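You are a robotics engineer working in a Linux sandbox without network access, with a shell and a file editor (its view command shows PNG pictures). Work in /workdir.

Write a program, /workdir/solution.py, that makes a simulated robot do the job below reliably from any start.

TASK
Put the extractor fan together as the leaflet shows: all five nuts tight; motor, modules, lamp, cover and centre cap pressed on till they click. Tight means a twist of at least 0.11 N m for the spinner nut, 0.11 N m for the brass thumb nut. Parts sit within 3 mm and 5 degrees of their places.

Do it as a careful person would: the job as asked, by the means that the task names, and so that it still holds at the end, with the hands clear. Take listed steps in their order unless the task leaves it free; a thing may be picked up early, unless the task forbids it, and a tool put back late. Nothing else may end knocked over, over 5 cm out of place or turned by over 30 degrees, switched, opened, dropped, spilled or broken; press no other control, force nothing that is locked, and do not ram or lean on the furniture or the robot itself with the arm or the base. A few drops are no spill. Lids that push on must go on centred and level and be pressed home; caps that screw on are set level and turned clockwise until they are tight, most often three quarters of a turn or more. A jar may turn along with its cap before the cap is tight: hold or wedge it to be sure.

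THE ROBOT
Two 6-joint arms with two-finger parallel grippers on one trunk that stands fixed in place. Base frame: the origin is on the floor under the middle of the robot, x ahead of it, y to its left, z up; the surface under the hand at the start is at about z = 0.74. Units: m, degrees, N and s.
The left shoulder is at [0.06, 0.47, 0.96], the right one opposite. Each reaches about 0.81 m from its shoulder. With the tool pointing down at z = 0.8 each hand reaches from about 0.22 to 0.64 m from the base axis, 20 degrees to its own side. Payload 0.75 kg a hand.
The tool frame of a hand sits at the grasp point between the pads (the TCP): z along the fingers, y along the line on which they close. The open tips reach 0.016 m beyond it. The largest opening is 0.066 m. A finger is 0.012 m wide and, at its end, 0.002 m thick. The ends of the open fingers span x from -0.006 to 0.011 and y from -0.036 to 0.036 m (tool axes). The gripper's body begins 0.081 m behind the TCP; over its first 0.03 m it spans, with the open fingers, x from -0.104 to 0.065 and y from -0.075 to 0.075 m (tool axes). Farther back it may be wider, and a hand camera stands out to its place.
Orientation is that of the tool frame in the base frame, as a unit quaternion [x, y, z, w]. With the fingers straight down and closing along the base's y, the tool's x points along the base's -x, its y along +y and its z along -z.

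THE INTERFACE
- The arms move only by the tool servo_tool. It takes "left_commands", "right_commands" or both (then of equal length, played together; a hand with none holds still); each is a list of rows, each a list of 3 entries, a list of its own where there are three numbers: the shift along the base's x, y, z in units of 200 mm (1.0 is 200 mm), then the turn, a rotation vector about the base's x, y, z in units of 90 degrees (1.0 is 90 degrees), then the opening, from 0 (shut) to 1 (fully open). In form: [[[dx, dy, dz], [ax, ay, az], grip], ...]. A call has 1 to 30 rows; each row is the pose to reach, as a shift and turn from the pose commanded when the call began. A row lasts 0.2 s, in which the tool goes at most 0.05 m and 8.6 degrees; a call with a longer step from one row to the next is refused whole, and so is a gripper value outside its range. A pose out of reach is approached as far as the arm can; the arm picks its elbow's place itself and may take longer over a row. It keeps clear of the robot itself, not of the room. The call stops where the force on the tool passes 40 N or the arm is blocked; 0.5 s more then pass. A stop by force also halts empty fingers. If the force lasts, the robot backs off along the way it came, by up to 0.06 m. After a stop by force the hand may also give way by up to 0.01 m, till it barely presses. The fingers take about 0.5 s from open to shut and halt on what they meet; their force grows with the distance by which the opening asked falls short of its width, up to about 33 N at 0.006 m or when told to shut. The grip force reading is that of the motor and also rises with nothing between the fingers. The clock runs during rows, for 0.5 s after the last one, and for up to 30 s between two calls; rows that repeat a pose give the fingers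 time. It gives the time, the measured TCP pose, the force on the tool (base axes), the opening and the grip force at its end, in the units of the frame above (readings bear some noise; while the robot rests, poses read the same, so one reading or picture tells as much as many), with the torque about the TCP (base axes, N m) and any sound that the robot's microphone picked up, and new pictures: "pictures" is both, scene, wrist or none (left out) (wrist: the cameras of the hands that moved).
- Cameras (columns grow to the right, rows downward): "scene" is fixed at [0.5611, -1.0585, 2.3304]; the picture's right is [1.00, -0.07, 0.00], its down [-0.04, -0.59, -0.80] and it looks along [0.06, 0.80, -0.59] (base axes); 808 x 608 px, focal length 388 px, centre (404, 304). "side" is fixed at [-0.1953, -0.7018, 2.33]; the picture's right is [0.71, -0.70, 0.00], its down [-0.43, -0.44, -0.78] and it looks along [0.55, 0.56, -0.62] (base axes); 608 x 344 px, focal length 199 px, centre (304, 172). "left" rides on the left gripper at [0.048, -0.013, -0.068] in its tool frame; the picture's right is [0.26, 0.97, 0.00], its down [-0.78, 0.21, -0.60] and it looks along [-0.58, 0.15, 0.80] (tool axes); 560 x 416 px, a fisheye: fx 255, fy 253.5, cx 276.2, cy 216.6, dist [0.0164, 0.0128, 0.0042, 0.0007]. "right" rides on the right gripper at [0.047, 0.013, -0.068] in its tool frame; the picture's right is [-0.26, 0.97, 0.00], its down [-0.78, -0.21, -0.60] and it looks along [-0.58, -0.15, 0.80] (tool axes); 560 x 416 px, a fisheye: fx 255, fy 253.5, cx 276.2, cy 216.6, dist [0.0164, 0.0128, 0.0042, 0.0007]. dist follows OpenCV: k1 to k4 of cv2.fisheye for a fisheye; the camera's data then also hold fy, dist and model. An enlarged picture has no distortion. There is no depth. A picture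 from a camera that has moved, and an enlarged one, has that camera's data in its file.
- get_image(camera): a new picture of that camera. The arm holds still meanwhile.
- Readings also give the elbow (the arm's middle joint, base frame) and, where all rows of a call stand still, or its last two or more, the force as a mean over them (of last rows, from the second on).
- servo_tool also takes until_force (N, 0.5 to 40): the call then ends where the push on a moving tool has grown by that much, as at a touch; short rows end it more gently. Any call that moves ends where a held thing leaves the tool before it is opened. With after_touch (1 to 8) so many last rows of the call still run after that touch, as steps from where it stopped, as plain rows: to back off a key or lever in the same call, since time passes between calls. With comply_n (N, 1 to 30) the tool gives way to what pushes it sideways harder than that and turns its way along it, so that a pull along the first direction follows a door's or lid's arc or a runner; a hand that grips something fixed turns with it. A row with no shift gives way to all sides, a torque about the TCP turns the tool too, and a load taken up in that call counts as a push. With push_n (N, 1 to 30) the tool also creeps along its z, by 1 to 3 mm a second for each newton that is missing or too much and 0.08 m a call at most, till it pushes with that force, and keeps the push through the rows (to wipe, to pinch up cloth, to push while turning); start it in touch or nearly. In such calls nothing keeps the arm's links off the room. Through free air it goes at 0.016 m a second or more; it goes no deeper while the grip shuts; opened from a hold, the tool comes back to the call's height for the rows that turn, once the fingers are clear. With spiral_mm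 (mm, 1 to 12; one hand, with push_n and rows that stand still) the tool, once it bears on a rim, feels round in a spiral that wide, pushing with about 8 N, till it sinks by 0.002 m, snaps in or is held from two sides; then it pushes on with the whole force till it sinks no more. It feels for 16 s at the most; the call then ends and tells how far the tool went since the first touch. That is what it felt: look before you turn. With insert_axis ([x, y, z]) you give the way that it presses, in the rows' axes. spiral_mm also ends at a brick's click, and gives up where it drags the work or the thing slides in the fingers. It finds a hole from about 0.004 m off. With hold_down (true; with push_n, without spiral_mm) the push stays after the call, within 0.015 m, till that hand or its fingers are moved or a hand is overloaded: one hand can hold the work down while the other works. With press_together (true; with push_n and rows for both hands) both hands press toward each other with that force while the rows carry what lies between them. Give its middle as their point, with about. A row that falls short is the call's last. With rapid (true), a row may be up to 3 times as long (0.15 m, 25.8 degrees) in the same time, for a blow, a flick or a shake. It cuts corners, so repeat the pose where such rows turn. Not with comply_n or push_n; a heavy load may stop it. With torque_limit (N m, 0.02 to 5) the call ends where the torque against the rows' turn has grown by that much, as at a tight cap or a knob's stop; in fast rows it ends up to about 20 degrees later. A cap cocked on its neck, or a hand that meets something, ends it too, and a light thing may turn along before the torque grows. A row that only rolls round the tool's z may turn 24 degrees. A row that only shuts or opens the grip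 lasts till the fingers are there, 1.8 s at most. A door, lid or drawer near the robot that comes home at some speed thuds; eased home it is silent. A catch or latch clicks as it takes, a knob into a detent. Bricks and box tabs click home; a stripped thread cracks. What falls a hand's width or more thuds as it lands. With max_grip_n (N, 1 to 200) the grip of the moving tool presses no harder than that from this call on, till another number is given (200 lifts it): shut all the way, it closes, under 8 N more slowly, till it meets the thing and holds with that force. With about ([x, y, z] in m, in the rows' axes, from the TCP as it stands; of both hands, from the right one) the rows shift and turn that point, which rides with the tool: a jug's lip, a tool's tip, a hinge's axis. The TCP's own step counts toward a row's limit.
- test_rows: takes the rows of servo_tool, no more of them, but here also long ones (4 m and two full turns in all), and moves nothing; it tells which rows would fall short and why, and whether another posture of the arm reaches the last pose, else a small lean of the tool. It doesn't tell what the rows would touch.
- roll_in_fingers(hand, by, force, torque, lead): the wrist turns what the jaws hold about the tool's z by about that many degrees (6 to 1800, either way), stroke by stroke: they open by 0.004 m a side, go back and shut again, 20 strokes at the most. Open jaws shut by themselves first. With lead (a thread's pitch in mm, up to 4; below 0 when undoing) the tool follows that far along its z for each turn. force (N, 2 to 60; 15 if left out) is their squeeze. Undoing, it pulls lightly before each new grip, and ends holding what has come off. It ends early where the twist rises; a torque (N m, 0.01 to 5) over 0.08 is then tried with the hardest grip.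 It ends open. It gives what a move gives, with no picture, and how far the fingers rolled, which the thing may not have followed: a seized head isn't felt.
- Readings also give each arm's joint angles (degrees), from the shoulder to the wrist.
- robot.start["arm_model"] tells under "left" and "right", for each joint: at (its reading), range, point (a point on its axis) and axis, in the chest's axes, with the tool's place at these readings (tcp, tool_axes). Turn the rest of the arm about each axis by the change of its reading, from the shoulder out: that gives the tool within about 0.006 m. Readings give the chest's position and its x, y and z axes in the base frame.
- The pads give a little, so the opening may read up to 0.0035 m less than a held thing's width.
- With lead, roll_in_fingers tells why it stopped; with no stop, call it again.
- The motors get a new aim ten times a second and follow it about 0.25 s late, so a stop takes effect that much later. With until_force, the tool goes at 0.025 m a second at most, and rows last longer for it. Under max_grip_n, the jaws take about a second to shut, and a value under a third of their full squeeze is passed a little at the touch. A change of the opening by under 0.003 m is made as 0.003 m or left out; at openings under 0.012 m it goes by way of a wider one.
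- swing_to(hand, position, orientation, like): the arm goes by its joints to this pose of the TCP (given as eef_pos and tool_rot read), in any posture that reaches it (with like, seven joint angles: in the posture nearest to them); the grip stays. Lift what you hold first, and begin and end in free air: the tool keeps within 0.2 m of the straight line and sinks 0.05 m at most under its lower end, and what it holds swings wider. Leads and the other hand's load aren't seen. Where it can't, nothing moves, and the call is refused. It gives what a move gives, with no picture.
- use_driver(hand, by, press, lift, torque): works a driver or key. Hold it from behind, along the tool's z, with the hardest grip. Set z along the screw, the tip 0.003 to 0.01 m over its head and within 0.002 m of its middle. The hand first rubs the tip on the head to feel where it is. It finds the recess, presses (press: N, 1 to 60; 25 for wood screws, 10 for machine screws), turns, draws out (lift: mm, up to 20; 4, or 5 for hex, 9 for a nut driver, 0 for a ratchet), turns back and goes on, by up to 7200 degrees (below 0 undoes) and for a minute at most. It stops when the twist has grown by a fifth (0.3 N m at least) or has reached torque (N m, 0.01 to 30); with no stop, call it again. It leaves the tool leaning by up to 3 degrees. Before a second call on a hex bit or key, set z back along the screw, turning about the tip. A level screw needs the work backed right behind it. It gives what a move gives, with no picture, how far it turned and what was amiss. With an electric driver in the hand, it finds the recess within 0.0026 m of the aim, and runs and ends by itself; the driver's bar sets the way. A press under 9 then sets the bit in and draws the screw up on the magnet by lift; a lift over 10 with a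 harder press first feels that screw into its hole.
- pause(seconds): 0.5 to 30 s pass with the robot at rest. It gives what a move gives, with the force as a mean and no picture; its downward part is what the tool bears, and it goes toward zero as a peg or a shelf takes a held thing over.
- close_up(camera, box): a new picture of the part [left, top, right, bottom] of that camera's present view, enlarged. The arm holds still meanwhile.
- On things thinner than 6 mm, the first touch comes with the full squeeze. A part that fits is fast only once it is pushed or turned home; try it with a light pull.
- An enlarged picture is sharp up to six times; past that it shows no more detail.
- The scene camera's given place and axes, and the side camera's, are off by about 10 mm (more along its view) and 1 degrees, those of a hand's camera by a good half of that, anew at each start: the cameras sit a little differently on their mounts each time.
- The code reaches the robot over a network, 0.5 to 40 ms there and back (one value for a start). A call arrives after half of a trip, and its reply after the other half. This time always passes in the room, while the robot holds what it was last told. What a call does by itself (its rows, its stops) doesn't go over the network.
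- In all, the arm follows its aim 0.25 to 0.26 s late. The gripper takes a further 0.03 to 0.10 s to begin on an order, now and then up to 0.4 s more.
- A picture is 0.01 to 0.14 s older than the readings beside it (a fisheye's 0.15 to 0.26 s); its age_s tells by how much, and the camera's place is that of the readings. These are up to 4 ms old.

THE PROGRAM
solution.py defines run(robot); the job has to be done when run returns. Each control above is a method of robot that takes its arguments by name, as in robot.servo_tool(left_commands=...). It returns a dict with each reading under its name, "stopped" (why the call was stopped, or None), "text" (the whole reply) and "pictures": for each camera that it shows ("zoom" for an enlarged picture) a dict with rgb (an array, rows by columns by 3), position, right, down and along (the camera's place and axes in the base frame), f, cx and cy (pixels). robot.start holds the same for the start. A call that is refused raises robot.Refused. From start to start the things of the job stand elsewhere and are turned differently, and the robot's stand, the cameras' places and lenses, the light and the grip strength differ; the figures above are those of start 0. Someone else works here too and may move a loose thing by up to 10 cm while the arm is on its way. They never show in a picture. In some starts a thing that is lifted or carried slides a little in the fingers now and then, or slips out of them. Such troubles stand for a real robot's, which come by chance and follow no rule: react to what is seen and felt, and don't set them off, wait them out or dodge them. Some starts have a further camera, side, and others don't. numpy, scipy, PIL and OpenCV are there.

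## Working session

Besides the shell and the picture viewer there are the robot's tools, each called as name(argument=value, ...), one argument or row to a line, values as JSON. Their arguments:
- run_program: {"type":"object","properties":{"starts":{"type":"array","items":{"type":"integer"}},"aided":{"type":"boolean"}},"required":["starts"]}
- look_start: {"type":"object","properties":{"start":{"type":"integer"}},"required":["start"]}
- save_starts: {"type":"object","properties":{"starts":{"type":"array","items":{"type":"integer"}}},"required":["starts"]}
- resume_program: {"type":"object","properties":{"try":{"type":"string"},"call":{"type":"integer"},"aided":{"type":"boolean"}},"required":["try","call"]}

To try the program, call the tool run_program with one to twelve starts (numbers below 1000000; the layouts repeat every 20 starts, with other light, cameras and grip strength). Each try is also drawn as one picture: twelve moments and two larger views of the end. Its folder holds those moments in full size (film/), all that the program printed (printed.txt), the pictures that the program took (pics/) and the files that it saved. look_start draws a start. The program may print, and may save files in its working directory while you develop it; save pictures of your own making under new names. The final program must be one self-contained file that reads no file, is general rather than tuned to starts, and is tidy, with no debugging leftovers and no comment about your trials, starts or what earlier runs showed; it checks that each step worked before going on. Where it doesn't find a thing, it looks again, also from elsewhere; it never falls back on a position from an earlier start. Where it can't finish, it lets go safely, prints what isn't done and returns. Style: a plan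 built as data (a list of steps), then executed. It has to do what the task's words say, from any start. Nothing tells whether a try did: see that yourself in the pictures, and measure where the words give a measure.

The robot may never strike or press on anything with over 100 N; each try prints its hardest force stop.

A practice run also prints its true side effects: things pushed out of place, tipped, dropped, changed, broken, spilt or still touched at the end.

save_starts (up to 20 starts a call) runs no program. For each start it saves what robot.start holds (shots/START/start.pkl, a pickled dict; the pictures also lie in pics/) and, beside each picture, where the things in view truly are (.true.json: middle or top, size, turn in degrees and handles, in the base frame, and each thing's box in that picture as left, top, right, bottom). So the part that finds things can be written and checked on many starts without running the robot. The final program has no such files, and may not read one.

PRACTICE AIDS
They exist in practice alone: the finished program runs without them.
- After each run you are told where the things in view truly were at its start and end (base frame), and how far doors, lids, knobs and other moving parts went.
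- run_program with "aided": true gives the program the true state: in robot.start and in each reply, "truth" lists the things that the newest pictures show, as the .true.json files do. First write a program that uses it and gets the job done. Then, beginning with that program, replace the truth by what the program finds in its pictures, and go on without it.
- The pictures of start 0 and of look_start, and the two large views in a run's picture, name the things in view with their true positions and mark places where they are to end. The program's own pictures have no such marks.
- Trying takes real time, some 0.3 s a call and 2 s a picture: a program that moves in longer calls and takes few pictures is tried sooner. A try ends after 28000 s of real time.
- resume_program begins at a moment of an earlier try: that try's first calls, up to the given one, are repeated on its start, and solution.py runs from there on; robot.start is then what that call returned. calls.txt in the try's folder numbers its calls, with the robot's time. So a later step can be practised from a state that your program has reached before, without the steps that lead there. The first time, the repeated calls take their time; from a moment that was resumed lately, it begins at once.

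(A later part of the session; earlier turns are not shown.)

```bash
cd /workdir; ls; ls src dev runs; wc -l src/*.py; cat src/s1_geometry.py src/s2_models.py src/s2_parts.py
```

```text
__pycache__
dev
pics
runs
shots
solution.py
src
start0
t_list.py
dev:
__pycache__
a7.py
a8.py
b.sh
cal0.pkl
cal0.py
e1.py
e10.py
e11.py
e2.py
e3.py
e4.py
e5.py
e6.py
e7.py
e8.py
e9.py
h.py
io_.py
kin.py
lib.py
m_f.py
m_g.py
m_h.py
m_p.py
m_q.py
m_r.py
mfit.py
mk.sh
mont.py
q.py
x.py
xlib.py

runs:
002_start0
003_start0
004_start0
005_start0
006_start0
007_start0
008_start0
009_start0
010_start0
010_start1
010_start2
011_start0
011_start2
012_start3
013_start3
014_start0
015_start0
016_start0
017_start0
018_start3

src:
s1_geometry.py
s2_models.py
s2_parts.py
s3_vision.py
s4_arm.py
s5_motion.py
s6_hands.py
  109 src/s1_geometry.py
  237 src/s2_models.py
   33 src/s2_parts.py
  166 src/s3_vision.py
  178 src/s4_arm.py
  200 src/s5_motion.py
   74 src/s6_hands.py
  997 total
"""Puts the extractor fan together.

The hand cameras are calibrated on the fingers and on the housing. Every thing is found by
matching an edge model of it, is measured again in the fingers and against its place before it
goes in, and is checked there afterwards. Lengths are in mm, angles in radians, and a pose is a
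4 x 4 matrix in the base frame unless said otherwise.
"""
from dataclasses import dataclass
from functools import lru_cache

import cv2
import numpy as np
from scipy.spatial.transform import Rotation

DEG = np.pi / 180
TABLE = 740.0
BOARD_THICKNESS = 9.0


class Trouble(Exception):
    """An action did not work out; it may be tried again."""


# ---------------------------------------------------------------------------------- geometry

def move(x=0.0, y=0.0, z=0.0):
    """Translation; arrays give a stack of poses."""
    offset = np.stack(np.broadcast_arrays(x, y, z), -1)
    pose = np.tile(np.eye(4), offset.shape[:-1] + (1, 1))
    pose[..., :3, 3] = offset
    return pose


def turn(axis, angle):
    """Rotation about "x", "y" or "z"; an array gives a stack of poses."""
    i, j = {"x": (1, 2), "y": (2, 0), "z": (0, 1)}[axis]
    pose = np.tile(np.eye(4), np.shape(angle) + (1, 1))
    pose[..., i, i] = pose[..., j, j] = np.cos(angle)
    pose[..., j, i] = np.sin(angle)
    pose[..., i, j] = -np.sin(angle)
    return pose


def from_vector(vector):
    """Pose from a shift and a rotation vector."""
    vector = np.asarray(vector, float)
    pose = move(*np.moveaxis(vector[..., :3], -1, 0))
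    pose[..., :3, :3] = Rotation.from_rotvec(vector[..., 3:]).as_matrix()
    return pose


def to_vector(pose):
    return np.concatenate([pose[..., :3, 3], Rotation.from_matrix(pose[..., :3, :3]).as_rotvec()], -1)


inverse = np.linalg.inv


def apply(pose, points):
    return points @ np.swapaxes(pose[..., :3, :3], -1, -2) + pose[..., None, :3, 3]


def unit(vector):
    vector = np.asarray(vector, float)
    return vector / np.maximum(np.linalg.norm(vector, axis=-1, keepdims=True), 1e-12)


def length(vector):
    return np.linalg.norm(vector, axis=-1)


def lean(pose):
    """Angle between a pose's z axis and the vertical."""
    return np.arccos(np.clip(pose[..., 2, 2], -1, 1))


def heading(pose):
    return np.arctan2(pose[..., 1, 0] - pose[..., 0, 1], pose[..., 0, 0] + pose[..., 1, 1])


def levelled(pose):
    return move(*pose[:3, 3]) @ turn("z", heading(pose))


def wrapped(angle, period=2 * np.pi):
    return (angle + period / 2) % period - period / 2


def around(count, period=2 * np.pi):
    return np.arange(count) * period / count


def spread(low, high, step):
    """Evenly spaced values from low to high, both included, no farther apart than step."""
    return np.linspace(low, high, int(np.ceil(abs(high - low) / step)) + 1)


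def lattice(*axes):
    return np.stack(np.meshgrid(*axes, indexing="ij"), -1).reshape(-1, len(axes))


def products(first, second):
    """Every pose of one stack times every pose of another."""
    return (first.reshape(-1, 1, 4, 4) @ second.reshape(1, -1, 4, 4)).reshape(-1, 4, 4)


DOWN = turn("y", np.pi)


# ------------------------------------------------------------------------------------ shapes

class Shape:
    """The edges that a thing shows, the solids that hide edges, and points all over its skin."""

    FACES = ((0, 1, 3), (4, 5, 7), (0, 1, 5), (2, 3, 7), (0, 2, 6), (1, 3, 7))
    EDGES = [(i, i | bit) for bit in (1, 2, 4) for i in range(8) if not i & bit]

    def __init__(self, spacing):
        self.spacing = spacing
        self.edges = np.zeros((0, 6))       # point, direction
        self.flanks = np.zeros((0, 5))      # axis x and y, radius, height, slope
        self.planes = np.zeros((0, 6, 4))   # the six faces of each block
        self.tubes = np.zeros((0, 6))       # axis x and y, inner and outer radius, bottom, top
        self.skin = np.zeros((0, 3))

    def _stations(self, span, least):
        count = max(least, int(span / self.spacing))
        return (np.arange(count) + 0.5) / count

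    def line(self, start, end):
        start, end = np.array(start, float), np.array(end, float)
        points = start + self._stations(length(end - start), 2)[:, None] * (end - start)
        self.edges = np.r_[self.edges, np.c_[points, np.tile(unit(end - start), (len(points), 1))]]

    def polygon(self, corners):
        for start, end in zip(corners, np.roll(corners, 1, 0)):
            self.line(start, end)

    def rectangle(self, x, y, width, depth, z):
        self.polygon(np.array([[-1, -1, 0], [1, -1, 0], [1, 1, 0], [-1, 1, 0]]) * [width / 2, depth / 2, 0] + [x, y, z])

    def circle(self, radius, z, x=0.0, y=0.0):
        angle = 2 * np.pi * self._stations(2 * np.pi * radius, 12)
        cos, sin, zero = np.cos(angle), np.sin(angle), 0 * angle
        self.edges = np.r_[self.edges, np.c_[x + radius * cos, y + radius * sin, z + zero, -sin, cos, zero]]

    def flank(self, low, high, x=0.0, y=0.0):
        """The side of a cylinder or cone between two (radius, height) pairs."""
        span = np.subtract(high, low, dtype=float)
        profile = low + self._stations(1.5 * length(span), 2)[:, None] * span
        one = np.ones(len(profile))
        self.flanks = np.r_[self.flanks, np.c_[x * one, y * one, profile, span[0] / span[1] * one]]

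    def tube(self, inner, outer, bottom, top, x=0.0, y=0.0):
        """A solid ring, or a solid cylinder if inner is 0."""
        self.tubes = np.r_[self.tubes, [[x, y, inner, outer, bottom, top]]]
        profile = np.r_[lattice(spread(inner, outer, 1.8), [bottom, top]), lattice([outer], spread(bottom, top, 1.8))]
        angle = around(int(3.5 * outer) + 4)
        radius, z = profile[:, :1], profile[:, 1:] + 0 * angle
        points = np.stack([x + radius * np.cos(angle), y + radius * np.sin(angle), z], -1)
        self.skin = np.r_[self.skin, points.reshape(-1, 3)]

    def block(self, corners, edged=False):
        """A convex solid with eight corners in the order that lattice gives them."""
        corners = np.asarray(corners, float)
        a, b, c = (corners[list(index)] for index in zip(*self.FACES))
        normal = unit(np.cross(b - a, c - a))
        normal *= np.sign(((a - corners.mean(0)) * normal).sum(1))[:, None]
        self.planes = np.r_[self.planes, [np.c_[normal, -(normal * a).sum(1)]]]
        cube = corners.reshape(2, 2, 2, 3)
        steps = [spread(0, 1, self.spacing / max(length(np.diff(cube, axis=k)).max(), 1e-3)) for k in range(3)]
        shares = np.concatenate([lattice(*[[0, 1] if k == face else steps[k] for k in range(3)]) for face in range(3)])
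        weights = np.prod(np.abs(1 - lattice([0, 1], [0, 1], [0, 1]) - shares[:, None]), axis=2)
        self.skin = np.r_[self.skin, weights @ corners]
        for i, j in self.EDGES if edged else ():
            self.line(corners[i], corners[j])

    def box(self, x, y, z, edged=False):
        self.block(lattice(x, y, z), edged)

    def lathe(self, profile, bore=0.0, x=0.0, y=0.0):
        """A turned body whose outer corners are the (radius, height) pairs, from the bottom up."""
        for radius, z in profile:
            self.circle(radius, z, x, y)
        for low, high in zip(profile, profile[1:]):
            if high[1] > low[1]:
                self.tube(bore, min(low[0], high[0]), low[1] - 0.3, high[1] + 0.3, x, y)
            if high[1] - low[1] > 2.1:
                self.flank(low, high, x, y)

    def outline(self, eye):
        """Points and directions of all edges, with the flanks as they show from eye."""
        x, y, radius, z, slope = self.flanks.T
        cosine = (radius + slope * (eye[2] - z)) / np.maximum(np.hypot(eye[0] - x, eye[1] - y), 1e-6)
        found = [self.edges]
        for side in (-1, 1):
            angle = np.arctan2(eye[1] - y, eye[0] - x) + side * np.arccos(np.clip(cosine, -1, 1))
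            cos, sin = np.cos(angle), np.sin(angle)
            rows = np.c_[x + radius * cos, y + radius * sin, z, unit(np.c_[slope * cos, slope * sin, 1 + 0 * z])]
            found.append(rows[np.abs(cosine) < 1])
        return np.concatenate(found)

    def hides(self, points, eye, slack=0.35):
        """Which points cannot be seen from eye; the solids count as thinner by slack."""
        ray = eye - points + 1e-7
        hidden = np.zeros(len(points), bool)
        if len(self.planes):
            normals, offsets = self.planes[..., :3].reshape(-1, 3).T, self.planes[..., 3].ravel()
            rate = (ray @ normals).reshape(len(points), len(self.planes), 6)
            crossing = -(points @ normals + offsets + slack).reshape(rate.shape) / rate
            enter = np.where(rate < 0, crossing, 0).max(2)
            hidden |= (np.maximum(enter, 0) < np.minimum(np.where(rate > 0, crossing, 1).min(2), 1)).any(1)
        if len(self.tubes):
            x, y, inner, outer, bottom, top = self.tubes.T
            dx, dy, dz = ray.T[..., None]
            px, py, pz = points[:, :1] - x, points[:, 1:2] - y, points[:, 2:]
            square = dx * dx + dy * dy
            nearest = -(px * dx + py * dy) / square
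            miss = nearest ** 2 - (px * px + py * py) / square
            outside = np.sqrt(np.maximum(miss + (outer - slack) ** 2 / square, 0))
            inside = np.sqrt(np.maximum(miss + (inner + slack) ** 2 * (inner > 0) / square, 0))
            low, high = (bottom + slack - pz) / dz, (top - slack - pz) / dz
            enter = np.maximum(np.maximum(np.minimum(low, high), nearest - outside), 0)
            leave = np.minimum(np.minimum(np.maximum(low, high), nearest + outside), 1)
            hidden |= ((enter < leave) & ((enter < nearest - inside) | (leave > nearest + inside))).any(1)
        return hidden


DUCT_X = -30.0
SOCKET_X = 76.0
PLATE_TOP = 10.0
DUCT_TOP = 64.0
STUDS = [(DUCT_X + x, y) for x in (-58.0, 58.0) for y in (-58.0, 58.0)]


def housing_shape():
    shape = Shape(2.5)
    shape.box((-108, 108), (-80, 80), (0, PLATE_TOP), edged=True)
    shape.lathe([(53.4, PLATE_TOP), (53.4, DUCT_TOP)], 49.9, DUCT_X)
    shape.circle(49.9, DUCT_TOP, DUCT_X)
    for x, y, inner, outer, top in ((DUCT_X, 0, 20.3, 23.8, 19.7), (SOCKET_X, -58, 7.3, 10.6, 17.3)):
        shape.tube(inner, outer, PLATE_TOP, top, x, y)
        shape.flank((outer, PLATE_TOP), (outer, top), x, y)
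        for radius, z in ((inner, top), (outer, top), (inner, PLATE_TOP)):
            shape.circle(radius, z, x, y)
    shape.circle(10.6, PLATE_TOP, SOCKET_X, -58)
    for x, y in STUDS:
        shape.lathe([(6.95, PLATE_TOP), (6.95, DUCT_TOP), (2.5, DUCT_TOP), (2.5, 77.5)], 0, x, y)
    top = 17.7
    for z in (PLATE_TOP, top):
        for y, width, depth in ((20, 34.6, 91.8), (42, 23.4, 35.3), (-8, 23.4, 23.4)):
            shape.rectangle(SOCKET_X, y, width, depth, z)
    for y in ((-25.9, -19.7), (3.7, 24.35), (59.65, 65.9)):
        shape.box((SOCKET_X - 17.3, SOCKET_X + 17.3), y, (PLATE_TOP - 1, top))
    for x in ((-17.3, -11.7), (11.7, 17.3)):
        shape.box(np.add(x, SOCKET_X), (-25.9, 65.9), (PLATE_TOP - 1, top))
    return shape


def turned_shape(profile, bore=0.0, rims=()):
    shape = Shape(1.2)
    shape.lathe(profile, bore)
    for radius, z in rims:
        shape.circle(radius, z)
    return shape


def module_shape(depth):
    shape = Shape(1.5)
    shape.box((-10.9, 10.9), (-depth / 2, depth / 2), (0.1, 27.8), edged=True)
    shape.tube(0, 5, 27, 29.6)
    shape.circle(5, 29.6)
    return shape


def cover_shape():
    shape = Shape(2.0)
    shape.box((-21, 21), (-49.5, 49.5), (0, 35.7), edged=True)
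    return shape


def impeller_shape():
    shape = turned_shape([(17, 0), (17, 24)], 3.35, [(3.35, 24), (3.35, 0)])
    for angle in around(5):
        blade = turn("z", angle) @ move(z=9.2) @ turn("x", 23.5 * DEG)
        for side in (-1, 1):
            shape.line(*apply(blade, np.array([[17, 7.4 * side, 0], [38, 13.3 * side, 0]])))
        shape.line(*apply(blade, np.array([[44.1, -8, 0], [44.1, 8, 0]])))
        corners = np.r_[lattice([15], [-6.5, 6.5], [-2, 0]), lattice([44], [-13, 13], [-2, 0])]
        shape.block(apply(blade, corners))
    return shape


def grille_shape():
    shape = Shape(2.0)
    shape.lathe([(17.9, 4), (17.9, 24)], 14.7)
    shape.circle(14.7, 24)
    shape.tube(14.7, 56.8, 0, 3)
    shape.circle(56.8, 3.3)
    for angle in around(4) + np.pi / 4:
        x, y, _ = apply(turn("z", angle), np.array([[82.0, 0, 0]]))[0]
        shape.tube(3.1, 9, 0, 4, x, y)
        for radius, z in ((9, 4), (3.1, 4), (9, 0)):
            shape.circle(radius, z, x, y)
        shape.block(apply(turn("z", angle), lattice([55, 75], [-5, 5], [0, 4])))
        for side in (-5, 5):
            shape.line(*apply(turn("z", angle), np.array([[58, side, 4], [73, side, 4]])))
    return shape


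def board_shape():
    shape = Shape(4.0)
    shape.box((-135, 135), (-150, 150), (0, BOARD_THICKNESS), edged=True)
    return shape


FINGERTIP = 16.0


def finger_wedge(opening, side):
    tip = lattice([FINGERTIP], [-1.4, 8.0], [0, 1.65])
    root = lattice([-25], [-15.8, 16.7], [4.1, 18.7])
    return (np.r_[tip, root][:, [1, 2, 0]] + [0, opening / 2, 0]) * [1, side, 1]


@lru_cache(maxsize=None)
def fingers_shape(opening):
    """Both fingers in the tool frame."""
    shape = Shape(2.0)
    for side in (-1, 1):
        wedge = finger_wedge(opening, side)
        shape.block(wedge)
        for i, j in Shape.EDGES:
            if i < 4:
                shape.line(wedge[i], wedge[j])
        rows = [wedge[4:]] + [lattice([-width, width], side * (opening / 2 + np.array([4, 36])), [z])
                              for width, z in ((20, -42), (22, -81))]
        for near, far in zip(rows, rows[1:]):
            shape.block(np.r_[near, far])
    return shape


HOUSING = housing_shape()
BOARD = board_shape()


@dataclass(eq=False)
class Kind:
    """One sort of part. Its frame has z up and the origin under its middle when it is the right way up."""
    name: str
    shape: Shape
    symmetry: int       # how many headings look alike; 0 for a round part
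    widths: tuple       # across x and across y, where the fingers may hold it
    tips: float         # height of the fingertips on it

    def __post_init__(self):
        skin = self.shape.skin
        self.height = skin[:, 2].max()
        self.radius = length(skin[:, :2]).max()
        self.hull = skin[np.unique(np.round(skin / max(3, self.radius / 8)), axis=0, return_index=True)[1]]
        self.spins = turn("z", around(self.symmetry or 24))

    def middle(self, pose):
        return (pose @ move(z=min(self.height, 30) / 2))[..., :3, 3]


MOTOR = Kind("motor", turned_shape([(20, 1.5), (20, 16), (20, 24), (20, 28.5), (18.5, 30), (6, 30), (6, 31), (3, 31),
                                    (3, 62), (2, 63)]), 0, (40, 40), 15)
IMPELLER = Kind("impeller", impeller_shape(), 5, (34, 34), 14.5)
SPINNER = Kind("spinner nut", turned_shape([(12, 0.3), (12, 10.8), (10, 14.8), (6.3, 17.2)]), 0, (24, 24), 2.5)
LAMP = Kind("lamp", turned_shape([(7, 0.3), (7, 12), (7, 22), (5, 24)]), 0, (14, 14), 11)
SENSOR = Kind("humidity sensor", module_shape(21.8), 4, (22, 22), 13)
TIMER = Kind("timer", module_shape(33.8), 2, (22, 34), 13)
COVER = Kind("terminal cover", cover_shape(), 2, (42, None), 20)
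GRILLE = Kind("grille", grille_shape(), 4, (36, 36), 9)
NUT = Kind("thumb nut", turned_shape([(10, 0.55), (10, 11.45), (9.45, 12)], 2.95, [(2.95, 12), (4, 0)]), 0, (20, 20), 2.5)
CAP = Kind("centre cap", turned_shape([(14, 0), (14, 5.4), (21, 5.6), (21, 12), (19, 14)]), 0, (42, 42), 4)
```

```bash
cd /workdir; cat src/s3_vision.py src/s4_arm.py
```

```text
# ------------------------------------------------------------------------------------ vision

class View:
    """An enlarged picture of a hand camera, with the camera's pose and what blocks its sight."""

    def __init__(self, picture, pose, screens):
        self.focal = float(picture["f"])
        self.centre = np.array([picture["cx"], picture["cy"]]) - 0.5
        self.rgb = np.ascontiguousarray(picture["rgb"][..., :3])
        self.size = np.array(self.rgb.shape[1::-1])
        self.lab = cv2.GaussianBlur(cv2.cvtColor(self.rgb.astype(np.float32) / 255, cv2.COLOR_RGB2Lab), (0, 0), 0.9)
        self.pose = pose
        self.screens = screens
        self._fields = {}

    def pixels(self, points):
        """Pixels of points given in the camera's frame."""
        return self.centre + self.focal * points[..., :2] / np.maximum(points[..., 2:], 1.0)

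    def project(self, points):
        return self.pixels(apply(inverse(self.pose), points))

    def cast(self, pixels, height):
        """Where the rays through pixels reach a height."""
        rays = np.c_[(pixels - self.centre) / self.focal, np.ones(len(pixels))] @ self.pose[:3, :3].T
        return self.pose[:3, 3] + rays * ((height - self.pose[2, 3]) / np.minimum(rays[:, 2], -0.05))[:, None]

    def shows(self, points):
        """Which points lie in the picture and behind none of its screens."""
        pixels = self.project(points)
        seen = ((pixels > 3) & (pixels < self.size - 4)).all(1)
        for shape, pose in self.screens:
            local = inverse(pose)
            seen[seen] = ~shape.hides(apply(local, points[seen]), (local @ self.pose)[:3, 3], slack=-0.5)
        return seen

    def edges(self, shape, pose, screened=True):
        """The edge points of a shape that can be seen: in its own frame, as pixels, and their normals."""
        relative = inverse(self.pose) @ pose
        eye = inverse(relative)[:3, 3]
        outline = shape.outline(eye)
        outline = outline[~shape.hides(outline[:, :3], eye)]
        if screened:
            outline = outline[self.shows(apply(pose, outline[:, :3]))]
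        pixels = self.pixels(apply(relative, outline[:, :3]))
        along = unit(self.pixels(apply(relative, outline[:, :3] + 0.05 * outline[:, 3:])) - pixels)
        return outline[:, :3], pixels, along[:, ::-1] * [-1, 1]

    def seek(self, pixels, normals, reach):
        """Distance along each normal to the likeliest edge in the picture, and its strength from 0 to 1."""
        step = max(0.5, reach / 16)
        offsets = np.arange(-np.ceil(reach / step) - 2, np.ceil(reach / step) + 3) * step
        profile = 0
        for aside in (-2, -1, 0, 1, 2):
            at = (pixels + aside * normals[:, ::-1] * [1, -1])[:, None] + offsets[:, None] * normals[:, None]
            profile += cv2.remap(self.lab, at.astype(np.float32), None, cv2.INTER_LINEAR, borderMode=cv2.BORDER_REPLICATE)
        slope = length(profile[:, 2:] - profile[:, :-2]) / 5
        before, middle, after = slope[:, :-2], slope[:, 1:-1], slope[:, 2:]
        strength = ((middle >= before) & (middle > after) & (middle > 0.5)) * (middle / (middle + 2)) ** 2
        best = (np.arange(len(pixels)), (strength * np.exp(-1.4 * (offsets[2:-2] / reach) ** 2)).argmax(1))
        peak = (before - after)[best] / np.minimum(2 * (before + after - 2 * middle)[best], -1e-6)
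        return offsets[2:-2][best[1]] + step * np.clip(peak, -0.5, 0.5), strength[best]

    def field(self, level):
        """Edge directions as doubled-angle vectors, on a grid 2 ** level times coarser and with an empty rim."""
        if level not in self._fields:
            lab = self.lab
            for _ in range(level):
                lab = cv2.pyrDown(lab)
            gx, gy = cv2.Sobel(lab, cv2.CV_32F, 1, 0) / 8, cv2.Sobel(lab, cv2.CV_32F, 0, 1) / 8
            field = np.dstack([(gx * gx - gy * gy).sum(2), 2 * (gx * gy).sum(2)])
            field = cv2.GaussianBlur(field / (length(field)[..., None] + 4), (0, 0), 1.0)
            field[[0, -1]] = field[:, [0, -1]] = 0
            self._fields[level] = field
        return self._fields[level]

    def scale(self, point):
        """Pixels per mm at a point."""
        return self.focal / max((inverse(self.pose) @ np.r_[point, 1])[2], 20.0)


@dataclass
class Match:
    """A fitted pose, the share of its edges that the pictures show, and how sharply they fix it."""
    pose: np.ndarray
    score: float
    information: np.ndarray


def sweep(view, shape, poses, offsets, step, keep, samples=90):
    """The best few of all poses, each shifted by all offsets (step apart), by a rough comparison of edges."""
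    level = int(np.clip(round(np.log2(step * view.scale(poses[0][:3, 3]) / 1.7)), 0, 4))
    field = view.field(level)
    height, width = field.shape[:2]
    field = field.reshape(-1, 2)
    to_camera = inverse(view.pose)
    shifts = (offsets @ to_camera[:3, :3].T).astype(np.float32)
    focal, (cx, cy) = np.float32(view.focal / 2 ** level), (view.centre / 2 ** level + 0.5).astype(np.float32)
    found = []
    for pose in poses:
        points, _, normals = view.edges(shape, pose, screened=False)
        some = spread(0, len(points) - 1, max(1, len(points) / samples)).astype(int)
        x, y, z = apply(to_camera @ pose, points[some]).astype(np.float32).T[:, None] + shifts.T[..., None]
        zoom = focal / np.maximum(z, 20)
        cells = np.clip(y * zoom + cy, 0, height - 1).astype(np.int32) * width
        cells += np.clip(x * zoom + cx, 0, width - 1).astype(np.int32)
        nx, ny = normals[some].T
        wanted = np.c_[nx * nx - ny * ny, 2 * nx * ny].astype(np.float32).ravel()
        scores = field.take(cells, 0).reshape(len(shifts), -1) @ wanted / len(some)
        found.append((scores.max(), move(*offsets[scores.argmax()]) @ pose))
    return [pose for _, pose in sorted(found, key=lambda entry: -entry[0])[:keep]]


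def fit(views, shape, pose, reach, prior=None):
    """Pulls a shape onto the edges within reach (mm). A prior is a pose and six spreads in its frame."""
    damping = np.diag([0.02] * 3 + [10.0] * 3)
    widest = max(view.scale(pose[:3, 3]) for view in views) * reach
    ranges = [widest * 0.7 ** k for k in range(20) if widest * 0.7 ** k > 2.5] + [2.5, 2.0]
    for pixels_off in ranges:
        rows = []
        for view in views:
            points, pixels, normals = view.edges(shape, pose)
            if len(points) < 6:
                continue
            offset, strength = view.seek(pixels, normals, pixels_off)
            relative = inverse(view.pose) @ pose
            depth = apply(relative, points)[:, 2:]
            slope = np.c_[view.focal * normals, -((pixels - view.centre) * normals).sum(1)] / depth @ relative[:3, :3]
            rows.append(np.c_[slope, np.cross(points, slope), offset, strength])
        if not rows:
            return Match(pose, 0.0, damping)
        rows = np.concatenate(rows)
        jacobian, offset, strength = rows[:, :6], rows[:, 6], rows[:, 7]
        stiffness, pull = np.zeros((6, 6)), np.zeros(6)
        if prior is not None:
            stiffness = np.diag(1 / np.square(prior[1]))
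            pull = stiffness @ to_vector(inverse(pose) @ prior[0])
        change = np.zeros(6)
        for _ in range(4):
            weight = strength / (1 + ((offset - jacobian @ change) / (0.28 * pixels_off)) ** 2)
            information = jacobian.T @ (jacobian * weight[:, None])
            change = np.linalg.solve(information + stiffness + damping, jacobian.T @ (weight * offset) + pull)
        pose = pose @ from_vector(change)
    agreement = np.sqrt(strength) * np.exp(-0.5 * (offset - jacobian @ change) ** 2)
    return Match(pose, agreement.sum() / max(len(agreement), 30), information)


def best_fit(views, shape, poses, reach, prior=None):
    return max((fit(views, shape, pose, reach, prior) for pose in poses), key=lambda match: match.score)


def jiggle(views, shape, match, distance, enough, prior=None):
    """Shakes a poor match out of a fit to the wrong edges."""
    for offset in np.r_[np.eye(3), -np.eye(3)] * distance:
        if match.score < enough:
            match = max(match, fit(views, shape, move(*offset) @ match.pose, distance, prior), key=lambda m: m.score)
    return match


def disc(radius, step, heights=(0.0,)):
    """Offsets that fill a level circle."""
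    side = np.arange(-(radius // step), radius // step + 1) * step
    offsets = lattice(side, side, heights)
    return offsets[length(offsets[:, :2]) <= radius + 1e-6]


# -------------------------------------------------------------------------------------- arms

UPPER_ARM, ELBOW_SET, FOREARM, HAND = 300.0, 60.0, 300.0, 199.8
JOINT_LOW = np.array([-120, -80, 30, -150, 16, -168]) * DEG
JOINT_HIGH = np.array([120, 66, 160, 150, 121, 168]) * DEG
WIDEST = 66.0


def forward(joints):
    """Pose of the tool in the shoulder's frame."""
    waist, shoulder, elbow, forearm, wrist, roll = np.moveaxis(joints, -1, 0)
    return (turn("z", waist) @ turn("y", shoulder) @ move(ELBOW_SET, 0, UPPER_ARM) @ turn("y", elbow)
            @ move(z=FOREARM) @ turn("z", forearm) @ turn("y", wrist) @ turn("z", roll) @ move(z=HAND))


def backward(pose):
    """Joint angles for a tool pose in the shoulder's frame; out of reach gives a straight elbow."""
    x, y, z = np.moveaxis(pose[..., :3, 3] - HAND * pose[..., :3, 2], -1, 0)
    upper, skew = np.hypot(UPPER_ARM, ELBOW_SET), np.arctan2(ELBOW_SET, UPPER_ARM)
    bend = np.arccos(np.clip((x * x + y * y + z * z - upper ** 2 - FOREARM ** 2) / (2 * upper * FOREARM), -1, 1))
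    slant = np.arctan2(np.hypot(x, y), z) - np.arctan2(FOREARM * np.sin(bend), upper + FOREARM * np.cos(bend))
    waist = np.arctan2(y, x)
    hand = turn("y", -slant - bend) @ turn("z", -waist) @ pose
    return np.stack([waist, slant - skew, bend + skew, np.arctan2(hand[..., 1, 2], hand[..., 0, 2]),
                     lean(hand), np.arctan2(hand[..., 2, 1], -hand[..., 2, 0])], -1)


def strain(joints):
    """How awkward a posture is: 0 well inside the joints' ranges, infinite outside them."""
    room = np.minimum(joints - JOINT_LOW, JOINT_HIGH - joints) / DEG
    return np.where(room.min(-1) < 0, np.inf, np.square(np.clip(1 - room / 20, 0, 1)).sum(-1))


class Arm:
    """One arm with its gripper and camera; all poses are true ones, as far as they are calibrated."""

    PLAY = np.array([[-0.1, -1.2, -1.45, -0.15, -0.1, -0.1], [0.1, 0.6, -0.45, 0.15, 0.1, 0.1]]) * DEG

    def __init__(self, link, name):
        self.link, self.name = link, name
        self.side = 1 if name == "left" else -1
        start = link.readings
        self.shoulder = move(*1000 * np.add(start["arm_model"][name]["point"][1], start["chest position"]))
        picture = start["pictures"][name]
        self.lens = np.array([picture["f"], picture["cx"], picture["cy"]])
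        self.frame = np.array(picture["rgb"].shape[1::-1])
        camera = move(*1000 * np.array(picture["position"]))
        axes = np.array([picture["right"], picture["down"], picture["along"]]).T
        camera[:3, :3] = Rotation.from_matrix(axes).as_matrix()
        self.given_mount = inverse(self.read_pose()) @ camera
        self.errors = np.zeros(18)      # joint offsets, error of the shoulder's pose, error of the camera's mount
        self.play = self.PLAY.copy()    # command minus angle at which each joint starts to move down, and up
        self.aim = self.joints() + self.play.mean(0)
        self.grip = WIDEST
        self.load = None                # the part in the fingers and its pose in the tool frame

    def reading(self, name):
        return self.link.readings[f"{self.name}_{name}"]

    def read_pose(self):
        pose = move(*1000 * np.array(self.reading("eef_pos")))
        pose[:3, :3] = Rotation.from_quat(self.reading("tool_rot")).as_matrix()
        return pose

    def joints(self):
        return backward(inverse(self.shoulder) @ self.read_pose())

    def width(self):
        return 1000 * self.reading("grip_width")

    def tool(self, joints=None, errors=None):
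        joints = self.joints() if joints is None else joints
        errors = self.errors if errors is None else errors
        return self.shoulder @ from_vector(errors[6:12]) @ forward(joints + errors[:6])

    def mount(self, errors=None):
        return self.given_mount @ from_vector((self.errors if errors is None else errors)[12:])

    def solve(self, poses):
        return backward(inverse(self.shoulder @ from_vector(self.errors[6:12])) @ poses) - self.errors[:6]

    def straight(self, start, end, step):
        """Joint angles along a straight line of the tool, without its start."""
        twist = to_vector(inverse(start) @ end)
        shares = np.linspace(0, 1, int(max(length(twist[:3]) / step, length(twist[3:]) / (4 * DEG))) + 2)[1:]
        return self.solve(start @ from_vector(shares[:, None] * twist))

    def follow(self, path, rest=2):
        """Drives through joint angles, leading each joint by its play."""
        before = self.joints()
        lead, aims = self.aim - before, []
        for joints, change in zip(path, np.diff(np.r_[[before], path], axis=0)):
            lead = self._lead(lead, change)
            aims.append(joints + lead)
        self._send(aims, rest)
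        found = self.aim - self.joints()
        self.play += np.where(np.abs(change) > 0.1 * DEG, found - lead, found - np.clip(found, *self.play))

    def shift(self, offset, tip=np.eye(4), step=12.0, learn=True, **options):
        """Moves a point of the hand without commanding a turn, which the arm follows only in coarse steps."""
        before = self.joints()
        lead = self.aim - before
        slope = ((self.tool(before + 1e-5 * np.eye(6)) - self.tool(before)) @ tip)[:, :3, 3].T / 1e-5
        slack = np.zeros(6)
        for _ in range(4):
            command = offset + slope @ slack
            change = backward(move(*command) @ forward(self.aim)) - self.aim - slack
            slack = self._lead(lead, change) - lead
        shares = np.linspace(0, 1, int(length(offset) / step) + 2)[1:, None]
        self._send(list(backward(move(*(command - (1 - shares) * offset).T) @ forward(self.aim))), 1, **options)
        moved, found = self.joints() - before, self.aim - self.joints()
        if learn:
            low, high = np.where([moved < -0.1 * DEG, moved > 0.1 * DEG], found, self.play)
            width = np.clip(np.maximum(high, found) - np.minimum(low, found), *np.outer([0.4, 1.8], np.ptp(self.PLAY, axis=0)))
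            rising = np.where(np.abs(moved) > 0.1 * DEG, moved > 0, found > self.play.mean(0))
            low = np.where(rising, np.maximum(high, found) - width, np.minimum(low, found))
            self.play = np.array([low, low + width])

    def _lead(self, lead, change):
        return np.where(change > 0.025 * DEG, self.play[1], np.where(change < -0.025 * DEG, self.play[0], lead))

    def lose_aim(self, lead):
        """Guesses the commanded pose anew after the robot has changed it by itself."""
        self.play += self.PLAY.mean(0) - self.play.mean(0)
        self.aim = self.joints() + lead

    def _send(self, aims, rest, **options):
        steps = []
        for start, end in zip([self.aim] + aims, aims):
            ends = forward(np.array([start, end]))
            twist = to_vector(inverse(ends[0]) @ ends[1])
            count = int(max(length(twist[:3]) / 44, length(twist[3:]) / (7.6 * DEG))) + 1
            steps += list(np.linspace(start, end, count + 1)[1:])
        steps += steps[-1:] * rest
        for batch in np.array_split(steps, int(np.ceil(len(steps) / 30))):
            origin, poses = forward(self.aim), forward(batch)
            shifts = (poses[:, :3, 3] - origin[:3, 3]) / 200
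            turns = to_vector(poses @ inverse(origin))[:, 3:] / (90 * DEG)
            rows = [[a.tolist(), b.tolist(), self.grip / WIDEST] for a, b in zip(shifts, turns)]
            reply = self.link.call("servo_tool", **{f"{self.name}_commands": rows}, **options)
            self.aim = batch[-1]
            if reply["stopped"] or "out of reach" in reply["text"]:
                self.lose_aim(0.0)
                raise Trouble(f"the {self.name} hand stopped: {reply['stopped'] or 'out of reach'}")

    def set_grip(self, width, rest=2, **options):
        self.grip = float(np.clip(width, 0, WIDEST))
        self._send([self.aim], rest, **options)

    def look(self, point, radius):
        """A view that takes in a ball around a point."""
        tool = self.tool()
        camera = tool @ self.mount()
        x, y, z = (inverse(camera) @ np.r_[point, 1])[:3]
        focal, centre = self.lens[0], self.lens[1:]
        middle = centre + unit([x, y]) * focal * np.arctan2(np.hypot(x, y), z)
        half = np.clip(focal * np.arctan2(radius, length([x, y, z])), 36, 170)
        middle = np.clip(middle, half, self.frame - half)
        reply = self.link.call("close_up", camera=self.name, box=np.r_[middle - half, middle + half].tolist())
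        return View(reply["pictures"]["zoom"], camera, [(fingers_shape(round(self.width())), tool)])


class Link:
    """The calls to the robot, with its latest readings."""

    def __init__(self, robot):
        self.robot = robot
        self.readings = dict(robot.start)

    def call(self, name, **arguments):
        try:
            reply = getattr(self.robot, name)(**arguments)
        except self.robot.Refused as refusal:
            raise Trouble(f"{name} was refused: {refusal}") from refusal
        self.readings.update({key: value for key, value in reply.items() if key != "pictures"})
        return reply
```

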